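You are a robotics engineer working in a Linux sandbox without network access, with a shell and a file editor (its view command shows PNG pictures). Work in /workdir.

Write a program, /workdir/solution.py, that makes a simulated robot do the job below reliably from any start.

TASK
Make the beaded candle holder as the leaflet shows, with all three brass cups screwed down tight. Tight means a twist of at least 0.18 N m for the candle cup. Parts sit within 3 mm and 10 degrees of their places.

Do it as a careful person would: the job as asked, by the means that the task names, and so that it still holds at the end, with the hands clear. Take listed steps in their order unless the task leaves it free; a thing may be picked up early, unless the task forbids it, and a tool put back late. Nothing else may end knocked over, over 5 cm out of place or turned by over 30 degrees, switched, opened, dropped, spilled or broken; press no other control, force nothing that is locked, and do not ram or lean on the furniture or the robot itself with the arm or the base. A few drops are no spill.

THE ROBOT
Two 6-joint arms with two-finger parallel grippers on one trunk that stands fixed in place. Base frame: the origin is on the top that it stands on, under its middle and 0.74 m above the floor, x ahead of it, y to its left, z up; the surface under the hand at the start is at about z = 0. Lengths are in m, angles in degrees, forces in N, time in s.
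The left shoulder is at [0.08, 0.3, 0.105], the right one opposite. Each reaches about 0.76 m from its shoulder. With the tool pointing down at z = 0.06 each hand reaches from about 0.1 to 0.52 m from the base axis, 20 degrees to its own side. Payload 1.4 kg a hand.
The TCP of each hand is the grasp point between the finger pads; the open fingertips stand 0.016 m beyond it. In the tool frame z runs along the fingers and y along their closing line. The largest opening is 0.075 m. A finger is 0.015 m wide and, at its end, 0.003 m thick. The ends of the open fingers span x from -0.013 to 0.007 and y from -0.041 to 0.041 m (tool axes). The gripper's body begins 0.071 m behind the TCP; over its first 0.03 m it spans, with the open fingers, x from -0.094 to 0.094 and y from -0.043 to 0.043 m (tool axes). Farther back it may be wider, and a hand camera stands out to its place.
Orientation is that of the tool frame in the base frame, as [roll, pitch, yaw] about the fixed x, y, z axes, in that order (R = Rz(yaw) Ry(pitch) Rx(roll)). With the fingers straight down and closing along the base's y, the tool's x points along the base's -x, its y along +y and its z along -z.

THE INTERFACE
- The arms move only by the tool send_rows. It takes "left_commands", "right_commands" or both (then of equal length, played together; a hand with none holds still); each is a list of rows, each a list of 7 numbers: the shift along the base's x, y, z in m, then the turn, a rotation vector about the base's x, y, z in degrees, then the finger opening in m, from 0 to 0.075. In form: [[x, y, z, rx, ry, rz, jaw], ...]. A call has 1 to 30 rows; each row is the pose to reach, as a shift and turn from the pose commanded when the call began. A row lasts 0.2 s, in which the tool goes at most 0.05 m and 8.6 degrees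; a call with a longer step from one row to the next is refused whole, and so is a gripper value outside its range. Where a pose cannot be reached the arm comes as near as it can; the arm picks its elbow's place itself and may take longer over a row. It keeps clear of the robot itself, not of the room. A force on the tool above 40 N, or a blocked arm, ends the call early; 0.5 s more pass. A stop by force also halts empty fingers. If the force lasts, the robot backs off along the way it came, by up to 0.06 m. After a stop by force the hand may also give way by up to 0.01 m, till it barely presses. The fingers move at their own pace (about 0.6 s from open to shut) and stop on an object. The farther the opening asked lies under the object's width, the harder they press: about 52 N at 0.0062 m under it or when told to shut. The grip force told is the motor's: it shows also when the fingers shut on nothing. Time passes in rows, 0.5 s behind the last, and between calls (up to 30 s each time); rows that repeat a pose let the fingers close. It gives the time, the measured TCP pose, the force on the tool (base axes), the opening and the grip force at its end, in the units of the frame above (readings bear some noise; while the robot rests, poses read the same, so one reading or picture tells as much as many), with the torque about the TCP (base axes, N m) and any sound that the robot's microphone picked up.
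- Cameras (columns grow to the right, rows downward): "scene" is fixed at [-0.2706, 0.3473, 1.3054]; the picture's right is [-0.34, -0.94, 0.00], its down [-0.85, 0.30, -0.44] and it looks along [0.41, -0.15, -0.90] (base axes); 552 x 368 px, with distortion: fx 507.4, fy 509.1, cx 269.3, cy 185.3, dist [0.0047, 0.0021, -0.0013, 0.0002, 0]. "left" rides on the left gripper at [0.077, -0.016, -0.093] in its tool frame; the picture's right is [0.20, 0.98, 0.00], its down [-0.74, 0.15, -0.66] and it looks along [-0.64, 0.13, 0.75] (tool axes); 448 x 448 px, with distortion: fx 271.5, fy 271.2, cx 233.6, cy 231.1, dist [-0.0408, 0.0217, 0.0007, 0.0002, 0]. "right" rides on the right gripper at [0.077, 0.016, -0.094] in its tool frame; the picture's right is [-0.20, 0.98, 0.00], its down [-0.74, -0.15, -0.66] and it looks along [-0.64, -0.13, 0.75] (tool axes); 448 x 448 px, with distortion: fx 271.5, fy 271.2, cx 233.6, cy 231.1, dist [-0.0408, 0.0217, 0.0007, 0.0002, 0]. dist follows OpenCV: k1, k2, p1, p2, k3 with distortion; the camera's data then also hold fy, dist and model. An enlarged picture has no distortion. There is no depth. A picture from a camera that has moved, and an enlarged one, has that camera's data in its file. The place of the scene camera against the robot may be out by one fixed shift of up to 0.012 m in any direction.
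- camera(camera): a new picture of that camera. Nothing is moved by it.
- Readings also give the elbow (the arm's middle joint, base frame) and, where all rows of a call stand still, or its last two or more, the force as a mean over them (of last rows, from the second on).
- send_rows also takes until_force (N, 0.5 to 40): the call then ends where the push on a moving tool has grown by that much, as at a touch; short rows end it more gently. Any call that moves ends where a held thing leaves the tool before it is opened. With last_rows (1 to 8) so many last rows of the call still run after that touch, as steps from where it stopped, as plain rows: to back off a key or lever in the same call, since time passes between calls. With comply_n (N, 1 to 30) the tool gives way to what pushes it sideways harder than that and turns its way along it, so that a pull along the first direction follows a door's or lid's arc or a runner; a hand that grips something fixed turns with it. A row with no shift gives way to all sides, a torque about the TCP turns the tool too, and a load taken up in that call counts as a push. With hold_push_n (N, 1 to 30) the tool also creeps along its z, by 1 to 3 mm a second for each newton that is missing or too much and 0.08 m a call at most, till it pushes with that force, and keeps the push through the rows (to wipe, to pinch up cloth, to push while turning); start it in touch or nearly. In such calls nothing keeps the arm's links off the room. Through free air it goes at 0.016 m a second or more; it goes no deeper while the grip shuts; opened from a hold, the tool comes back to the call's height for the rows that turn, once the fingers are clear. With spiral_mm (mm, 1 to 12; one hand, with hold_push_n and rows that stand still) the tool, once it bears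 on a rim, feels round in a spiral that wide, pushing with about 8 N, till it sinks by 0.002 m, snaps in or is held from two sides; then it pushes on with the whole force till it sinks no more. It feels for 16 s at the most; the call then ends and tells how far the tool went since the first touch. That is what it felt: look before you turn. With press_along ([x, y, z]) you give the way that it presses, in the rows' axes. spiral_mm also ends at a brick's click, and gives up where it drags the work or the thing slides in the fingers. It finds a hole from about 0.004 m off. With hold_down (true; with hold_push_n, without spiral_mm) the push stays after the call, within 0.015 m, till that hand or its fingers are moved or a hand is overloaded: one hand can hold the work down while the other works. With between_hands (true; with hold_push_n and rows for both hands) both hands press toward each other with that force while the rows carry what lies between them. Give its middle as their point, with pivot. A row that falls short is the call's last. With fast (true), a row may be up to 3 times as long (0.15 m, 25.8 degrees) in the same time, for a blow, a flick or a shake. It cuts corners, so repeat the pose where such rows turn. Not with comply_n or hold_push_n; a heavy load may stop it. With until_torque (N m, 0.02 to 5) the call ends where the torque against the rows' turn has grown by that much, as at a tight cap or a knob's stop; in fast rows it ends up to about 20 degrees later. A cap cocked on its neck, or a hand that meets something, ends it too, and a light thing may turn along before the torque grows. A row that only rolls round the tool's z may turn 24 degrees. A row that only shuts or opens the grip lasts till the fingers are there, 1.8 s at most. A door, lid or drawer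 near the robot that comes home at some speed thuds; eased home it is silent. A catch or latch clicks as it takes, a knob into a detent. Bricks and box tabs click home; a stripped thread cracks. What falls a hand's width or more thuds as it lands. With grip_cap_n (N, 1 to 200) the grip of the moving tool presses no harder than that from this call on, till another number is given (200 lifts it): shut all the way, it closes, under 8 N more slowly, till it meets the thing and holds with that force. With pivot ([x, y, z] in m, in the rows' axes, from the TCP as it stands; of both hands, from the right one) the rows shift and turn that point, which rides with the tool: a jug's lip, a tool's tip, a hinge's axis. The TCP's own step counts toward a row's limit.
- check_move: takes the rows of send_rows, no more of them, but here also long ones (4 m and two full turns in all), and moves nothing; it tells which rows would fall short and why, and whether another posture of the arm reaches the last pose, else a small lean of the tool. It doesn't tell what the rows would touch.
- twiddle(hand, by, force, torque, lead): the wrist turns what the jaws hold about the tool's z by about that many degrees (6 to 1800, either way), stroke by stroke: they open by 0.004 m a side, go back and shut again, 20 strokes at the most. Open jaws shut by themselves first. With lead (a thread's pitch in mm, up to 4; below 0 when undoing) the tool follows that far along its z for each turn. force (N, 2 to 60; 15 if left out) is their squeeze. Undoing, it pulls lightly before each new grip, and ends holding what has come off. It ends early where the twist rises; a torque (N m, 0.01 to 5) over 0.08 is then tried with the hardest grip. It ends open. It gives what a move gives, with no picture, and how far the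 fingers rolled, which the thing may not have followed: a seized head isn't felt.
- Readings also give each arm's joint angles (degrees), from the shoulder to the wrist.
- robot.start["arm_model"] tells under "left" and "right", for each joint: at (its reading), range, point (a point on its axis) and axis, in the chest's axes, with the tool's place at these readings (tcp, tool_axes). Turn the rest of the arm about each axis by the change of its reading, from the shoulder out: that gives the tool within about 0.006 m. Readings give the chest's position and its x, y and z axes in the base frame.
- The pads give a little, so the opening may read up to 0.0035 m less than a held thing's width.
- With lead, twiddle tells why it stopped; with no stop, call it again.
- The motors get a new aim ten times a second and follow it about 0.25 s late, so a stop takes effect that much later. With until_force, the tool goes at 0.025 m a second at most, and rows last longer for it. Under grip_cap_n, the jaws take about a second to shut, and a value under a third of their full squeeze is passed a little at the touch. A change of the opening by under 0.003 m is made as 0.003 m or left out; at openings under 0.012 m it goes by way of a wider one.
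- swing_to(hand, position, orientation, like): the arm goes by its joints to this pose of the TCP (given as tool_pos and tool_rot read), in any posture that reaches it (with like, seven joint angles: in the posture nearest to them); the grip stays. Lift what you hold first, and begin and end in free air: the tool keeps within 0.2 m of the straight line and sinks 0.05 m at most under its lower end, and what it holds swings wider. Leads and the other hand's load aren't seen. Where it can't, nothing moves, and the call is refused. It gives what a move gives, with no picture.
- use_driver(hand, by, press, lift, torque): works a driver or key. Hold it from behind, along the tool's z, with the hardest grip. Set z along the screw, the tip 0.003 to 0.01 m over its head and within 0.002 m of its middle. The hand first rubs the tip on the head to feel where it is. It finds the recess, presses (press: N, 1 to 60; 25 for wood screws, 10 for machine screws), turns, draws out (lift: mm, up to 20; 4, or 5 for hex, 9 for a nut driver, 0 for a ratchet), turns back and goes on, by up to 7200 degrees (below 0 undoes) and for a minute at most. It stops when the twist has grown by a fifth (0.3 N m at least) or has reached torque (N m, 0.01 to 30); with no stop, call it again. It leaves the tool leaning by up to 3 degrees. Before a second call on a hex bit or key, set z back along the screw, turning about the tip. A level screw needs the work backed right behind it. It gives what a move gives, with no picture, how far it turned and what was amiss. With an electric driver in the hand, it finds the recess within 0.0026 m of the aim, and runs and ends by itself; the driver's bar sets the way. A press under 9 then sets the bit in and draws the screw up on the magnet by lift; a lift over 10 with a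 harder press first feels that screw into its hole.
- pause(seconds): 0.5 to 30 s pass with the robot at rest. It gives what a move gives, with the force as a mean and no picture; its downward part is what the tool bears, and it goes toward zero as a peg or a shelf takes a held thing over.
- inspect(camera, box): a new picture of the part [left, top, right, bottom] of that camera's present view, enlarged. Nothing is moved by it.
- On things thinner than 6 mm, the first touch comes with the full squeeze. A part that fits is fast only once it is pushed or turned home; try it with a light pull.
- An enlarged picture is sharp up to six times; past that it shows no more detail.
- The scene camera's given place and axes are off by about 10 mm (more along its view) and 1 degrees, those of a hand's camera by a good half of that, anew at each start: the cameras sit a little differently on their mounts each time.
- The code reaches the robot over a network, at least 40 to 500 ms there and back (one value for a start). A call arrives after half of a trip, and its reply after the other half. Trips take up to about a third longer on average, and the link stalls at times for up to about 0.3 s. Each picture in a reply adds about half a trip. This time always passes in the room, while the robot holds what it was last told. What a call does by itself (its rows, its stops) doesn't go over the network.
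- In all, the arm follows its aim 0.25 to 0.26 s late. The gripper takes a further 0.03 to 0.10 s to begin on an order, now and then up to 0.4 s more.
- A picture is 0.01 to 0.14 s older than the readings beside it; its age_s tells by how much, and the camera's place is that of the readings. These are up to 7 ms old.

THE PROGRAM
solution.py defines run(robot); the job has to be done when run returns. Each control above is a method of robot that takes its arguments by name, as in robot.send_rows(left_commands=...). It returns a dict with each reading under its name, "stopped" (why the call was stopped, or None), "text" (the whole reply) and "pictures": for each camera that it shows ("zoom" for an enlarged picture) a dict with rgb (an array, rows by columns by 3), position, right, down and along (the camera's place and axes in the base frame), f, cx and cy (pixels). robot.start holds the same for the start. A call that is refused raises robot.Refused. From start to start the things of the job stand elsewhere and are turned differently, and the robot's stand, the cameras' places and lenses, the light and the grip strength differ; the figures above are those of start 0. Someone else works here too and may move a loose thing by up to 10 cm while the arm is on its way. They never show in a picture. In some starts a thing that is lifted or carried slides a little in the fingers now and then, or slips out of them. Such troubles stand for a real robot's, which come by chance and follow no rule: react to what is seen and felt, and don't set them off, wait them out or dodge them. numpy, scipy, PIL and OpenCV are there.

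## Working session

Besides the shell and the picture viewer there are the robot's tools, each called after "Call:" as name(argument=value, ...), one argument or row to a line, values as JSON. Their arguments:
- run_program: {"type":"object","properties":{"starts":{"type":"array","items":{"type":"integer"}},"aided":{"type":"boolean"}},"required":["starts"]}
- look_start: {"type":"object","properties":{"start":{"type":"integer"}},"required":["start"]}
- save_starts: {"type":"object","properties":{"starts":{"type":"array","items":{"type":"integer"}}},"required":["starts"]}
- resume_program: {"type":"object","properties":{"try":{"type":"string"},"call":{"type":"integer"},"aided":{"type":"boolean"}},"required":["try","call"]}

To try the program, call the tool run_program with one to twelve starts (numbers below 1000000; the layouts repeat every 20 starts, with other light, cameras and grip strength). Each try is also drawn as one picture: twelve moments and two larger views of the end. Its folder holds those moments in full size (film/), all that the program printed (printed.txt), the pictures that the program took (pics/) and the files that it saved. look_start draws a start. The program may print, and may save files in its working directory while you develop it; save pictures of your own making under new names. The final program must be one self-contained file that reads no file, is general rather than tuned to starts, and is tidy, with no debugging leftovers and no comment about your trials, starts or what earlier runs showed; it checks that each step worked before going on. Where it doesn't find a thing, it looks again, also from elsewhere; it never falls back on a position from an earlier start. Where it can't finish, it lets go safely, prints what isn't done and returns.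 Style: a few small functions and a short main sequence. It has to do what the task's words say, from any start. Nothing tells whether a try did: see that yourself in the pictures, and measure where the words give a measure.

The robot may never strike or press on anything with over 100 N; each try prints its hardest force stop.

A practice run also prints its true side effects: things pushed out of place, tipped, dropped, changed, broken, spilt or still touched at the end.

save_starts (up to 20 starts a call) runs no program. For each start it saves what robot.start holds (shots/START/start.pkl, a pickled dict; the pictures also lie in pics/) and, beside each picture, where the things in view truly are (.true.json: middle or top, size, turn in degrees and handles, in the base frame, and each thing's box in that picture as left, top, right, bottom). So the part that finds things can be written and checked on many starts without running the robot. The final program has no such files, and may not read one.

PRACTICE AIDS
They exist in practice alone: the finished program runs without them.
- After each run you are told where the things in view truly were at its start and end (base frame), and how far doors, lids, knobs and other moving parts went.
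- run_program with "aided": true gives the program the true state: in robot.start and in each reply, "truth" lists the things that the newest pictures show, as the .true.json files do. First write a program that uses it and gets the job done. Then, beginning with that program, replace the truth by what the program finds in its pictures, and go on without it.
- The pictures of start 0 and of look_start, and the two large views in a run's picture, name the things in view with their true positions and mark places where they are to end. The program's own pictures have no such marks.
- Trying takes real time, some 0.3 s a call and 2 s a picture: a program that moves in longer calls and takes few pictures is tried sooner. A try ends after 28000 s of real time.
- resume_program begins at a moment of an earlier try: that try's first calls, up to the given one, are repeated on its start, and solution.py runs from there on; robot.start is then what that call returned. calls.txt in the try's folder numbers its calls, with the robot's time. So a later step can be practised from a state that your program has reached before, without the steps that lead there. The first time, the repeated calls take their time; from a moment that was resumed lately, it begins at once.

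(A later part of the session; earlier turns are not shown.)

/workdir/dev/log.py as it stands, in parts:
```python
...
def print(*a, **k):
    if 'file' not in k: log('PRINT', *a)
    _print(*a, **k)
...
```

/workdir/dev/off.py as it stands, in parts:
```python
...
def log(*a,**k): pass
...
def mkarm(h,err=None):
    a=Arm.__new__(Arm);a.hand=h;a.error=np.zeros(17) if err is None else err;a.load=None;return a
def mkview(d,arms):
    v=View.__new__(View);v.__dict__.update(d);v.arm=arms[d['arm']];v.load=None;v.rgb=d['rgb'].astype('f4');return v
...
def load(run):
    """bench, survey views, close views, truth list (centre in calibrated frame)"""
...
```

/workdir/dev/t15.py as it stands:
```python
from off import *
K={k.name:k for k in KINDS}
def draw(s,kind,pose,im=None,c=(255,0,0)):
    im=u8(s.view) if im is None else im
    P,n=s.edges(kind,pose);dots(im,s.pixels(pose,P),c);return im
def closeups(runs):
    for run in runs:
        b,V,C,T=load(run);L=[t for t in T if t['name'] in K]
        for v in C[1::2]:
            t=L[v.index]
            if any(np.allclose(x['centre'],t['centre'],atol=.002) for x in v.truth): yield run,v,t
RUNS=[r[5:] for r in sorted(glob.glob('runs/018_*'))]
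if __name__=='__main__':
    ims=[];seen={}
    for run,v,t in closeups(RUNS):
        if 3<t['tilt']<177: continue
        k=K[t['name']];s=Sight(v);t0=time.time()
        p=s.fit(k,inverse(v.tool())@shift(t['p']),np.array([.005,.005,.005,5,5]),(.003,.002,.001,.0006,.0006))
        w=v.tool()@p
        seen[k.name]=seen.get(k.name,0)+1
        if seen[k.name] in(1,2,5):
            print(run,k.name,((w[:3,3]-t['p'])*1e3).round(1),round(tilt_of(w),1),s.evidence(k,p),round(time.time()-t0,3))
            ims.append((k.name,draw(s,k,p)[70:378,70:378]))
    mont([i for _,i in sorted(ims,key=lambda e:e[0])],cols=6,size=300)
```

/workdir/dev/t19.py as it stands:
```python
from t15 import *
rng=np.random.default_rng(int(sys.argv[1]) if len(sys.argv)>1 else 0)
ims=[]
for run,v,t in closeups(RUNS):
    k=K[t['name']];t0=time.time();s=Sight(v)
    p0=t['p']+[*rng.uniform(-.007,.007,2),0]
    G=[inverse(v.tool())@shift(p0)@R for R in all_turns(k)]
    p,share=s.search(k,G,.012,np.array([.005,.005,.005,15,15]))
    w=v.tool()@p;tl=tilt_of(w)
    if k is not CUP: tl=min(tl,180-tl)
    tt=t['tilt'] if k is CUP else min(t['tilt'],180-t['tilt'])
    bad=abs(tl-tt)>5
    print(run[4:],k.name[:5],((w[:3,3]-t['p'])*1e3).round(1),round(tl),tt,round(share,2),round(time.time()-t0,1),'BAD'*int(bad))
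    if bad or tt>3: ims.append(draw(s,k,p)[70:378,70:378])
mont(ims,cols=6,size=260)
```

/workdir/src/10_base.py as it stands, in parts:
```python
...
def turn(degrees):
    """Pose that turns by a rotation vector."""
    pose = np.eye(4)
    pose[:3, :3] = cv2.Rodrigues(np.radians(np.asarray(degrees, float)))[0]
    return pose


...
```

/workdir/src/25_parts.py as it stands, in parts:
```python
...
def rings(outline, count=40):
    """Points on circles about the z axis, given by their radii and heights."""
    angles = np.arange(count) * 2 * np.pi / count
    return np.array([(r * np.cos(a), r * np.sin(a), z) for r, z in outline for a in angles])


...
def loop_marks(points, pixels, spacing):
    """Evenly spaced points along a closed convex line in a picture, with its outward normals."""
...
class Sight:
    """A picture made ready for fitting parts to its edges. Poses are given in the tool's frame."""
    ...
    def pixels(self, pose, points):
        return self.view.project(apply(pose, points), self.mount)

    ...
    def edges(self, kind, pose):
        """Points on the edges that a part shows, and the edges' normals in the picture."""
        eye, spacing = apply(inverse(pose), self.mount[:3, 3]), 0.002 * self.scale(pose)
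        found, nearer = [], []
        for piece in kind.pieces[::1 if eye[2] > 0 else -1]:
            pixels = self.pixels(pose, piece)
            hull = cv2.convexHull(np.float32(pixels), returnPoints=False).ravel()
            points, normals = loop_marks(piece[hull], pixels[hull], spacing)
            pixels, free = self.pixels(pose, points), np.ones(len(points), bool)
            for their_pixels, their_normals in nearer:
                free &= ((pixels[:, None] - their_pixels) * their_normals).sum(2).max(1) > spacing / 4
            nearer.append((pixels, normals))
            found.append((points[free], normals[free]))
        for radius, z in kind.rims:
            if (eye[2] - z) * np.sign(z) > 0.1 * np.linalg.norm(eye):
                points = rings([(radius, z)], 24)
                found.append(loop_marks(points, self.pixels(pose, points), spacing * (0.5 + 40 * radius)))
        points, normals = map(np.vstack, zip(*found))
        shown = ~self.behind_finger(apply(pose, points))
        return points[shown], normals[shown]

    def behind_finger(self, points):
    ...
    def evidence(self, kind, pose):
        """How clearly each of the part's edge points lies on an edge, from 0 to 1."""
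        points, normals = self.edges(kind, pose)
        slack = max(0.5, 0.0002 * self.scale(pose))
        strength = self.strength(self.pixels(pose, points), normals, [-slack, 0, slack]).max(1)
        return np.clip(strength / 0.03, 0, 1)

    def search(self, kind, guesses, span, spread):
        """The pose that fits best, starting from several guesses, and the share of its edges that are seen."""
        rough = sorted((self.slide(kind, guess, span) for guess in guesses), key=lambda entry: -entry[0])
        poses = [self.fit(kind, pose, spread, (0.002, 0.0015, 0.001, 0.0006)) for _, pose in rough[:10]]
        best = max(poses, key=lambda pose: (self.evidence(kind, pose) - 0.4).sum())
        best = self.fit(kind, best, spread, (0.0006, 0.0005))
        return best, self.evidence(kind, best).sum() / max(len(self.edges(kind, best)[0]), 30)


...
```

View /workdir/pics/t.png

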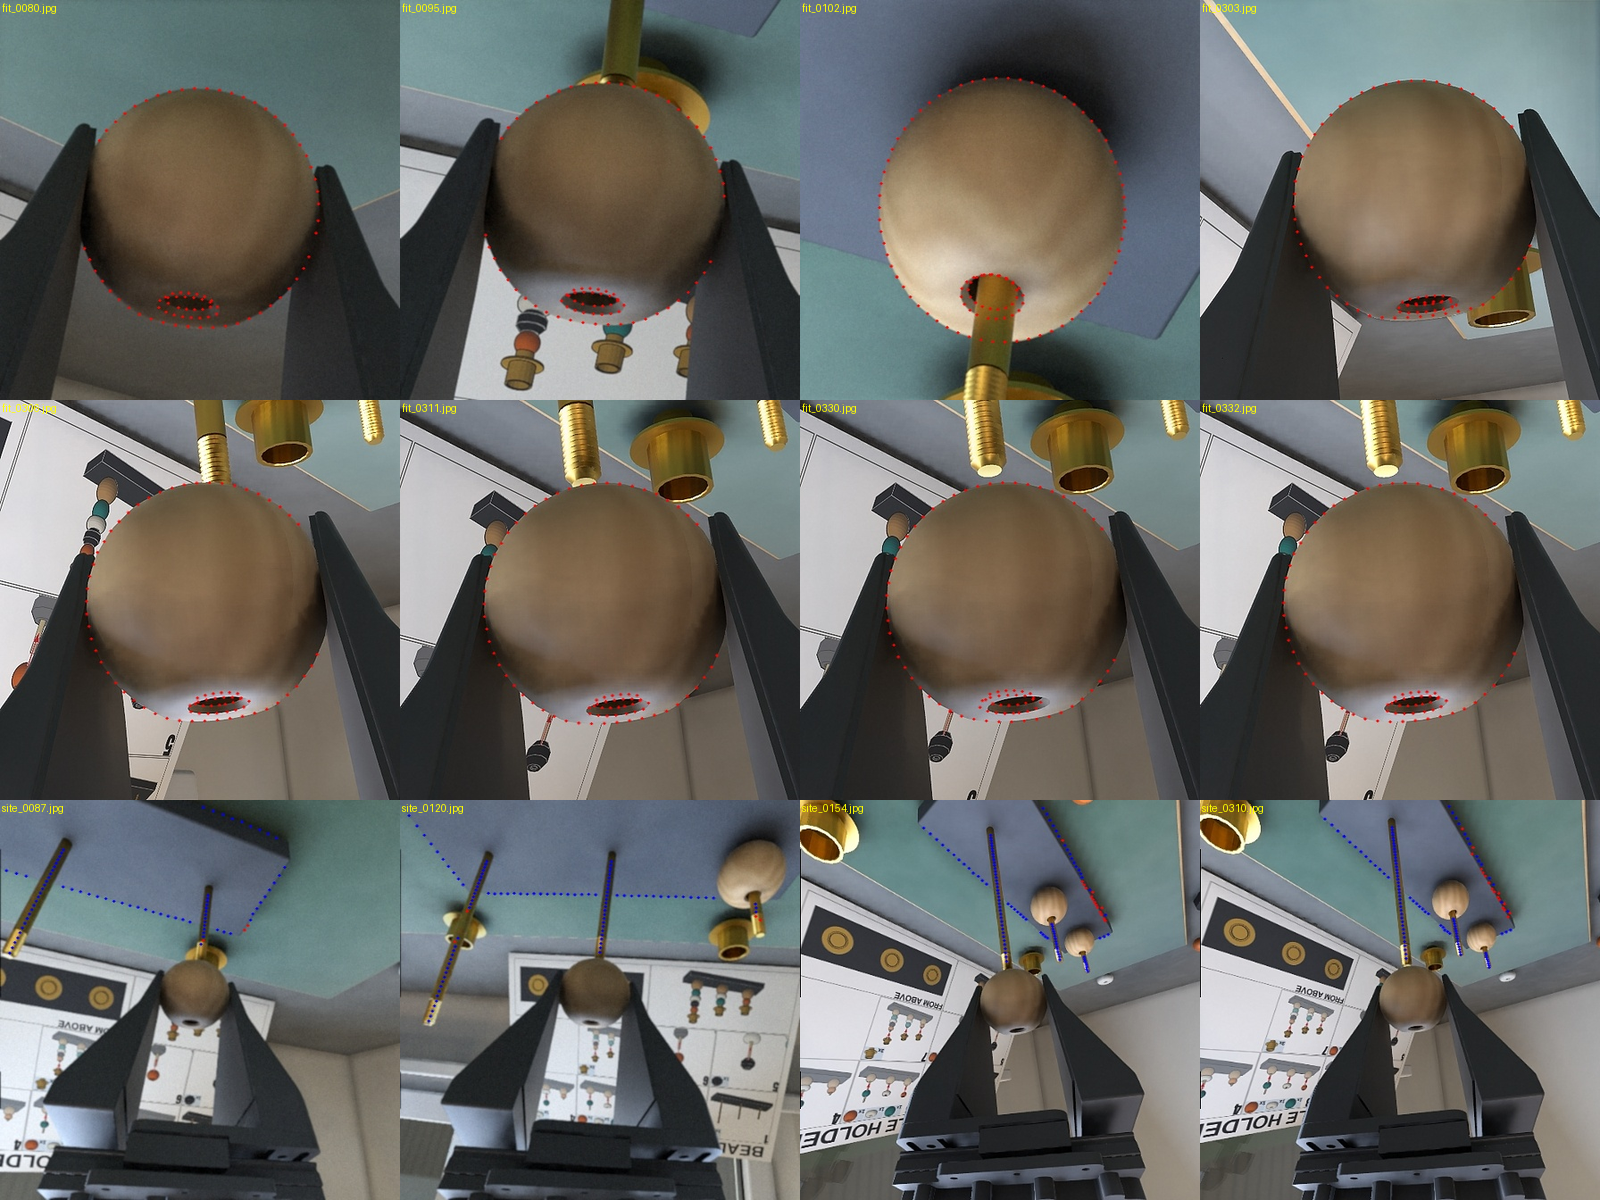

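```bash
cd /workdir && python - <<'E'
def sub(p,a,b,n=1):
    s=open(p).read();assert s.count(a)>=1,(p,a);open(p,'w').write(s.replace(a,b) if n==0 else s.replace(a,b,n))
p='src/25_parts.py'
sub(p,'''                points = rings([(radius, z)], 24)
                found.append(loop_marks(points, self.pixels(pose, points), spacing * (0.5 + 40 * radius)))
''','''                points = rings([(radius, z)], 24)
                points, normals = loop_marks(points, self.pixels(pose, points), spacing * (0.4 + 40 * radius))
                sunk = kind.height / 2 - abs(z) > 1e-4
                shown = (points[:, :2] @ eye[:2] < radius * abs(eye[2] - z)) | (not sunk)
                found.append((points[shown], normals[shown]))
''')
sub(p,"        return np.clip(strength / 0.03, 0, 1)\n","        return np.maximum(strength, 0) / (np.maximum(strength, 0) + 0.012)\n")
sub(p,"(self.evidence(kind, pose) - 0.4).sum())","(self.evidence(kind, pose) - 0.35).sum())")
E
cat > dev/t26.py <<'E'
from t15 import *
def fits(run,tag='load'):
    for l in open(f'runs/{run}/log.txt'):
        w=l.split()
        if w[1]==tag:
            d,k,p=pickle.load(open(f'runs/{run}/fit_{int(w[0]):04d}.pkl','rb'));d['rgb']=cv2.imdecode(d['rgb'],1)
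            yield int(w[0]),mkview(d,{d['arm']:mkarm(d['arm'],d['error'])}),K[k],p
if __name__=='__main__':
  rng=np.random.default_rng(0);o=[]
  for n,v,k,p in fits(sys.argv[1]):
    s=Sight(v);before=p@turn([*rng.normal(0,3,2),0])
    G=[before @ turn([x, y, 0]) for x in (0, -12, 12) for y in (0, -12, 12, -24, 24)]
    q,sh=s.search(k,G,.009,np.array([0.002, 0.002, 0.002, 10, 10]));a=q[:3,2]*np.sign(-q[2,2])
    o.append('%d:%.1f,%.1f|%.1f,%.1f %.2f'%(n,np.degrees(np.arctan2(-a[0],-a[2])),np.degrees(a[1]),q[0,3]*1e3,q[2,3]*1e3,sh))
  print(*o,sep='  ')
E
python dev/t26.py 023_start6; python dev/t19.py | awk '{print $2,$(NF-3),$(NF-2),$(NF-1),$NF}' | tr '\n' ';'
```

```text
80:25.5,0.4|-1.4,7.2 0.82  83:25.3,0.1|-1.6,6.9 0.88  88:25.2,-0.0|-1.2,6.9 0.89  95:25.2,-0.0|-1.4,7.0 0.90  114:29.6,-0.0|-1.2,6.8 0.90  117:29.9,0.0|-1.0,6.8 0.86  121:29.8,0.2|-1.0,6.7 0.88  128:29.8,0.2|-0.9,6.6 0.84  147:29.5,-0.3|-1.6,6.9 0.88  150:29.7,-0.1|-1.0,7.0 0.87  155:29.6,1.5|-1.7,6.8 0.89  162:29.7,1.3|-1.5,7.0 0.87  164:29.6,1.5|-1.7,6.7 0.85  169:29.8,1.4|-0.9,7.7 0.88  175:29.6,1.5|-1.8,7.0 0.84  177:29.6,-1.1|-1.6,6.7 0.85  182:29.7,1.3|-1.3,7.2 0.88  186:29.6,1.4|-1.3,7.1 0.86  188:29.6,1.6|-1.3,7.1 0.87  193:29.6,1.4|-1.5,6.9 0.86  199:29.5,1.5|-1.7,6.6 0.86  201:29.6,1.4|-1.7,6.7 0.86  206:29.6,1.4|-1.5,6.9 0.87  212:29.6,1.5|-1.8,6.6 0.85  214:29.6,1.5|-1.6,6.9 0.85  218:29.7,1.6|-1.0,7.3 0.89  223:29.6,1.5|-1.4,6.9 0.85  225:29.7,1.5|-1.5,6.9 0.83  230:29.4,1.6|-2.3,5.5 0.85  235:29.7,1.4|-2.0,6.4 0.87  237:29.7,1.5|-1.9,7.1 0.87  303:29.8,-0.4|0.2,6.8 0.87  306:29.9,-0.6|0.3,7.1 0.89  311:30.1,-0.6|0.5,6.9 0.88  317:29.6,-0.6|0.3,6.9 0.88  319:29.5,-0.7|0.0,7.4 0.88  324:29.5,-0.7|0.3,7.0 0.89  330:29.5,-0.7|0.2,6.7 0.87  332:29.5,-0.7|0.3,6.9 0.87  337:29.4,-0.6|0.3,7.2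 0.88  343:29.2,-0.9|0.3,6.9 0.87  345:28.7,-0.9|0.4,6.7 0.87
candl 46 46 0.77 0.8;candl 46 46 0.84 0.6;candl 45 46 0.84 0.6;large 0 0 0.87 0.3;large 1 0 0.85 0.3;small 2 0 0.88 0.2;disc 1 0 0.88 0.3;disc 1 0 0.92 0.2;round 0 0 0.9 0.2;round 1 0 0.84 0.2;facet 1 0 0.89 0.2;facet 1 0 0.83 0.2;candl 0 0 0.9 0.6;candl 0 0 0.84 0.6;small 71 74 0.89 0.2;small 74 0.87 0.2 BAD;large 0 0 0.9 0.3;large 0 0 0.87 0.3;disc 0 0 0.9 0.3;disc 1 0 0.9 0.3;round 0 0 0.86 0.2;round 0 0 0.86 0.3;facet 1 0 0.92 0.3;facet 1 0 0.88 0.3;small 1 0 0.91 0.3;small 1 0 0.89 0.3;candl 1 0 0.86 0.7;candl 0 0 0.84 0.7;round 61 61 0.86 0.2;round 61 0.77 0.2 BAD;round 61 61 0.86 0.2;large 1 0 0.87 0.3;large 1 0 0.86 0.3;small 0 0 0.88 0.2;small 1 0 0.88 0.2;disc 1 0 0.86 0.3;disc 1 0 0.89 0.2;round 1 0 0.89 0.2;facet 1 0 0.89 0.2;facet 1 0 0.87 0.2;candl 0 0 0.91 0.6;candl 0 0 0.83 0.6;facet 51 51 0.83 0.2;facet 51 51 0.86 0.2;facet 51 51 0.85 0.2;disc 39 39 0.87 0.2;disc 38 39 0.9 0.2;disc 38 39 0.88 0.2;large 1 0 0.88 0.3;large 1 0 0.84 0.3;small 1 0 0.91 0.2;small 2 0 0.86 0.2;round 0 0 0.85 0.3;round 1 0 0.88 0.2;disc 0 0 0.87 0.3;disc 0 0 0.87 0.3;
```

```bash
cd /workdir && wc -l src/*.py dev/*.py && cat src/10_base.py
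```

```text
   324 src/10_base.py
   228 src/20_calib.py
   198 src/25_parts.py
   134 src/30_bench.py
    70 src/35_find.py
    85 src/40_survey.py
   139 src/50_plan.py
   140 src/60_handle.py
   139 src/70_assemble.py
    44 src/80_main.py
    29 dev/e1.py
    43 dev/e2.py
    19 dev/e3.py
    34 dev/e4.py
     7 dev/e5.py
     9 dev/e6.py
    36 dev/e7.py
    18 dev/e8.py
    13 dev/e9.py
    30 dev/kin.py
    70 dev/lib.py
    71 dev/log.py
    13 dev/mont.py
    31 dev/off.py
    10 dev/t1.py
    55 dev/t10.py
    12 dev/t11.py
     5 dev/t12.py
     6 dev/t13.py
    24 dev/t14.py
    24 dev/t15.py
    41 dev/t16.py
    47 dev/t17.py
    11 dev/t18.py
    15 dev/t19.py
    15 dev/t2.py
    13 dev/t20.py
    28 dev/t21.py
    27 dev/t22.py
     8 dev/t23.py
    12 dev/t24.py
     6 dev/t25.py
    15 dev/t26.py
    94 dev/t3.py
    17 dev/t4.py
    50 dev/t5.py
    29 dev/t6.py
    13 dev/t7.py
    21 dev/t8.py
    18 dev/t9.py
    17 dev/wrap.py
    46 dev/x.py
  2603 total
"""Makes the beaded candle holder: threads ten beads onto three rods and screws on three cups.

Lengths are in m, angles in degrees. A pose is a 4 x 4 matrix.
"""
import itertools

import cv2
import numpy as np
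from scipy.optimize import least_squares

X, Y, Z = np.eye(3)


class Trouble(Exception):
    """A step did not work."""


# ---------------------------------------------------------------- geometry

def unit(v):
    return v / (np.linalg.norm(v, axis=-1, keepdims=True) + 1e-12)


def turn(degrees):
    """Pose that turns by a rotation vector."""
    pose = np.eye(4)
    pose[:3, :3] = cv2.Rodrigues(np.radians(np.asarray(degrees, float)))[0]
    return pose


def shift(by):
    pose = np.eye(4)
    pose[:3, 3] = by
    return pose


def rotation_vector(pose):
    return np.degrees(cv2.Rodrigues(np.ascontiguousarray(pose[:3, :3]))[0].ravel())


def apply(pose, points):
    return np.asarray(points) @ pose[:3, :3].T + pose[:3, 3]


def inverse(pose):
    return np.linalg.inv(pose)


def bearing(v):
    return np.degrees(np.arctan2(v[1], v[0]))


def angle_between(a, b):
    return np.degrees(np.arccos(np.clip(unit(a) @ unit(b), -1, 1)))


def gap(a, b):
    """Distance between the origins of two poses."""
    return np.linalg.norm(a[:3, 3] - b[:3, 3])


def beyond(points, half):
    """How far points lie outside a box about the origin."""
    return (abs(points) - half).max(-1)


def between(a, b, share):
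    """Pose part of the way from a to b."""
    pose = turn(rotation_vector(b @ inverse(a)) * share) @ a
    pose[:3, 3] = a[:3, 3] + (b[:3, 3] - a[:3, 3]) * share
    return pose


def attitude(heading, lean):
    """Fingers down, then leaning ahead by lean, the camera behind them."""
    return turn(Z * heading) @ turn(Y * (180 - lean))


# ---------------------------------------------------------------- kinematics

SHOULDER = {"left": np.array([0.06, 0.3, 0.0]), "right": np.array([0.06, -0.3, 0.0])}
LINKS = [((0.02, 0, 0.105), Y, 0), ((0, 0, 0.264), Y, -90), ((0.245, 0, 0.06), Y, -90), ((0, 0, -0.074), X, 0)]
WRIST_TO_TCP = np.array([0.044, 0, 0.1662])
JOINT_RANGE = np.array([[-140, 140], [-88, 118], [2, 175], [-88, 87], [-88, 88], [-118, 118]])


def forward(q):
    """Tool pose, from the arm's own base, for six joint angles."""
    pose = turn(Z * q[0])
    for angle, (link, axis, zero) in zip(q[1:], LINKS):
        pose = pose @ shift(link) @ turn(axis * (angle + zero))
    return pose @ turn(Y * 180) @ turn(Z * q[5]) @ shift(WRIST_TO_TCP)


def backward(pose):
    """Joint angles for a tool pose given from the arm's own base; NaN beyond its reach."""
    wrist = apply(pose, -WRIST_TO_TCP)
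    swing = bearing(wrist)
    local = turn(Z * -swing) @ pose
    side = np.degrees(np.arcsin(np.clip(local[1, 2], -1, 1)))
    lean = np.arctan2(local[0, 2], -local[2, 2])
    rest = inverse(turn(Y * -np.degrees(lean)) @ turn(X * side) @ turn(Y * 180)) @ local
    out = np.hypot(*wrist[:2]) - 0.02 - 0.074 * np.sin(lean)
    up = wrist[2] - 0.105 + 0.074 * np.cos(lean)
    a, b, c = 0.264, np.hypot(0.245, 0.06), np.hypot(out, up)
    if not 0.05 < c < a + b - 0.002:
        return np.full(6, np.nan)
    shoulder = np.degrees(np.arctan2(out, up) - np.arccos((a * a + c * c - b * b) / (2 * a * c)))
    elbow = 180 - np.degrees(np.arccos((a * a + b * b - c * c) / (2 * a * b)) - np.arctan2(0.06, 0.245))
    return np.array([swing, shoulder, elbow, 180 - shoulder - elbow - np.degrees(lean), side, bearing(rest[:2, 0])])


def joint_room(q):
    """Degrees left to the nearest joint limit."""
    room = np.minimum(q - JOINT_RANGE[:, 0], JOINT_RANGE[:, 1] - q).min()
    return -90.0 if np.isnan(room) else room


# ---------------------------------------------------------------- pictures

class View:
    """A picture from a hand camera, with the arm's posture at that moment."""

    def __init__(self, arm, picture):
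        self.arm, self.q, self.opening, self.load = arm, arm.joints(), arm.opening(), arm.load
        self.rgb = picture["rgb"].astype(np.float32)
        self.focal = np.array([picture["f"], picture.get("fy", picture["f"])])
        self.middle = np.array([picture["cx"], picture["cy"]])
        self.dist = np.array(picture.get("dist", np.zeros(5)), float)
        given = shift(picture["position"])
        given[:3, :3] = np.column_stack([picture["right"], picture["down"], picture["along"]])
        self.given_mount = inverse(arm.read_pose()) @ given

    def mount(self):
        """The camera's pose on the tool."""
        return shift(self.arm.error[11:14]) @ self.given_mount @ turn(self.arm.error[14:17])

    def tool(self):
        return self.arm.pose_at(self.q)

    def camera(self):
        return self.tool() @ self.mount()

    def project(self, points, camera=None):
        """Pixels of points; those outside the lens's field land far off the picture."""
        local = apply(inverse(self.camera() if camera is None else camera), points)
        xy = np.clip(local[..., :2] / np.maximum(local[..., 2:], 1e-4), -3, 3)
        k1, k2, p1, p2, _ = self.dist
        r2 = (xy ** 2).sum(-1, keepdims=True)
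        xy = xy * (1 + k1 * r2 + k2 * r2 ** 2 + 2 * (xy @ [p2, p1])[..., None]) + r2 * [p2, p1]
        return xy * self.focal + self.middle

    def ray(self, pixel):
        lens = np.array([[self.focal[0], 0, self.middle[0]], [0, self.focal[1], self.middle[1]], [0, 0, 1]])
        xy = cv2.undistortPoints(np.array([[pixel]], float), lens, self.dist).ravel()
        return self.camera()[:3, :3] @ unit(np.append(xy, 1))

    def on_level(self, pixel, height):
        """Where the ray through a pixel meets a level plane."""
        eye, ray = self.camera()[:3, 3], self.ray(pixel)
        return eye + ray * (height - eye[2]) / min(ray[2], -1e-3)

    def open_sight(self, margin=0.002):
        """Mask of the pixels that neither the hand nor what it holds hides."""
        mask = np.ones(self.rgb.shape[:2], np.uint8)
        for piece in hand_outline(self.opening, margin) + ([self.load.points()] if self.load else []):
            cv2.fillConvexPoly(mask, cv2.convexHull(self.project(piece, self.mount()).astype(np.int32)), 0)
        return cv2.erode(mask, np.ones((7, 7)), borderValue=0).astype(np.float32)


def sample(image, pixels):
    """Values of an image at an array of pixel positions; 0 outside."""
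    grid = np.asarray(pixels, np.float32).reshape(len(pixels), -1, 2)
    values = cv2.remap(image, grid[..., 0], grid[..., 1], cv2.INTER_LINEAR)
    return values.reshape(np.shape(pixels)[:-1] + image.shape[2:])


def blur(image, sigma):
    return cv2.GaussianBlur(image, (0, 0), sigma)


def tint(view, weights):
    """A colour difference relative to the brightness."""
    rgb = blur(view.rgb, 0.8)
    return (rgb @ np.float32(weights)) / (rgb.mean(2) + 10)


GREEN, YELLOW = (-0.5, 1, -0.5), (0.7, 0.3, -1)

# Cross sections of a finger: z, least x, thickness.
FINGER = [(0.016, -0.005, 0.003), (-0.005, -0.025, 0.008), (-0.03, -0.046, 0.019), (-0.048, -0.094, 0.04),
          (-0.062, -0.098, 0.04)]
FINGER_EDGE = 0.007


def hand_outline(opening, margin):
    """Corner points of convex pieces that make up the fingers and the palm, in the tool frame."""
    pieces = [np.array(list(itertools.product((-0.098, 0.01), (-0.07, 0.07), (-0.058, -0.09))))]
    for side, pair in itertools.product((-1, 1), zip(FINGER, FINGER[1:])):
        pieces.append(np.array([(x, side * (opening / 2 + y), z + margin) for z, least, thick in pair
                                for x in (least - margin, FINGER_EDGE + margin) for y in (-margin, thick + margin)]))
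    return pieces


# ---------------------------------------------------------------- an arm

WIDE = 0.075
SWING_PLAY = 0.11  # the first joint trails its motor by this much


class Arm:
    """One arm, driven in true poses. Its error holds the joint offsets (6), the shift (3) and tilt (2)
    of its base, and the shift (3) and turn (3) of the camera on its mount."""

    def __init__(self, robot, hand):
        self.robot, self.hand, self.reply = robot, hand, robot.start
        self.error, self.swing = np.zeros(17), 0.0
        self.jaw = min(self.opening(), WIDE)
        self.load = None  # the part in the fingers, with its pose in the tool's frame
        self.wide_view = View(self, robot.start["pictures"][hand])

    def opening(self):
        return self.reply[self.hand + "_opening"]

    def force(self):
        return np.array(self.reply[self.hand + "_wrist_force"])

    def read_pose(self):
        roll, pitch, yaw = self.reply[self.hand + "_tool_rot"]
        return shift(self.reply[self.hand + "_tool_pos"]) @ turn(Z * yaw) @ turn(Y * pitch) @ turn(X * roll)

    def joints(self):
        q = backward(shift(-SHOULDER[self.hand]) @ self.read_pose())
        q[0] = self.swing = np.clip(self.swing, q[0] - SWING_PLAY, q[0] + SWING_PLAY)
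        return q

    def base(self):
        return shift(SHOULDER[self.hand] + self.error[6:9]) @ turn([*self.error[9:11], 0])

    def pose_at(self, q):
        return self.base() @ forward(q + self.error[:6])

    def joints_for(self, pose):
        return backward(inverse(self.base()) @ pose) - self.error[:6]

    def pose(self):
        return self.pose_at(self.joints())

    def look(self):
        return View(self, self.robot.camera(camera=self.hand)["pictures"][self.hand])

    def close_up(self, point, width):
        """An enlarged picture of a given width round a point in the tool's frame."""
        wide, mount = self.wide_view, self.wide_view.mount()
        size = np.clip(width * wide.focal[0] / np.linalg.norm(point - mount[:3, 3]), 75, 300)
        corner = np.clip(wide.project(point, mount) - size / 2, 0, len(wide.rgb) - size)
        box = [int(edge) for edge in (*corner, *(corner.astype(int) + int(size)))]
        return View(self, self.robot.inspect(camera=self.hand, box=box)["pictures"]["zoom"])

    def send(self, rows, **options):
        try:
            self.reply = self.robot.send_rows(**{self.hand + "_commands": np.asarray(rows).tolist()}, **options)
        except self.robot.Refused as refusal:
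            raise Trouble(f"a move was refused: {refusal}")
        return self.reply["stopped"]

    def play(self, postures, **options):
        """Goes through postures, one a row. Tells why it was stopped, if it was."""
        if min(map(joint_room, postures)) < -2:
            raise Trouble("a pose is out of reach")
        postures = [q for a, b in zip([self.joints(), *postures], postures) for q in self.arc(a, b, 0.04, 7.5)]
        origin = shift(SHOULDER[self.hand]) @ forward(self.joints())
        for first in range(0, len(postures), 22):
            poses = [shift(SHOULDER[self.hand]) @ forward(q) for q in postures[first:first + 22]]
            rows = [[*(pose - origin)[:3, 3], *rotation_vector(pose @ inverse(origin)), self.jaw] for pose in poses]
            stopped, origin = self.send(rows, **options), poses[-1]
            log(short=self.reply["text"])
            if stopped:
                return stopped
            if gap(self.read_pose(), origin) > 0.025:
                raise Trouble("the arm fell short")

    def go(self, postures):
        """Goes through postures in free air."""
        if self.play(postures + postures[-1:] * 2):
            raise Trouble("the arm was stopped on its way: " + self.reply["stopped"])

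    def steps(self, start, goal, stride, swing=6):
        a, b = self.pose_at(start), self.pose_at(goal)
        count = max(gap(a, b) / stride, np.linalg.norm(rotation_vector(b @ inverse(a))) / swing,
                    abs(goal - start).max() / swing, 1)
        return np.linspace(0, 1, int(np.ceil(count)) + 1)[1:]

    def line(self, start, pose, stride=0.015):
        """Postures along a straight line from the posture start."""
        goal = self.joints_for(pose)
        if joint_room(goal) < -5:
            return [goal]
        return [self.joints_for(between(self.pose_at(start), pose, s)) for s in self.steps(start, goal, stride)]

    def arc(self, start, goal, stride=0.025, swing=6):
        """Postures that turn all joints evenly."""
        if joint_room(goal) < -5:
            return [goal]
        return [start + (goal - start) * s for s in self.steps(start, goal, stride, swing)]

    def glide(self, pose, stride=0.015, **options):
        postures = self.line(self.joints(), pose, stride)
        return self.play(postures + postures[-1:], **options)

    def settle(self, pose, within=0.0006, tries=5):
        """Goes to a pose and takes out what friction and sag leave over."""
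        for _ in range(tries):
            if gap(self.pose(), pose) < within and abs(rotation_vector(pose @ inverse(self.pose()))).max() < 0.5:
                break
            self.glide(pose)

    def set_jaw(self, jaw, force=200):
        self.jaw = jaw
        self.send([[0, 0, 0, 0, 0, 0, jaw]] * 4, grip_cap_n=force)

    def polar(self, swing, reach, height, lean, twist=0):
        """Pose by its direction and distance from the arm's base."""
        return self.base() @ turn(Z * swing) @ shift([reach, 0, height]) @ attitude(twist, lean)
```

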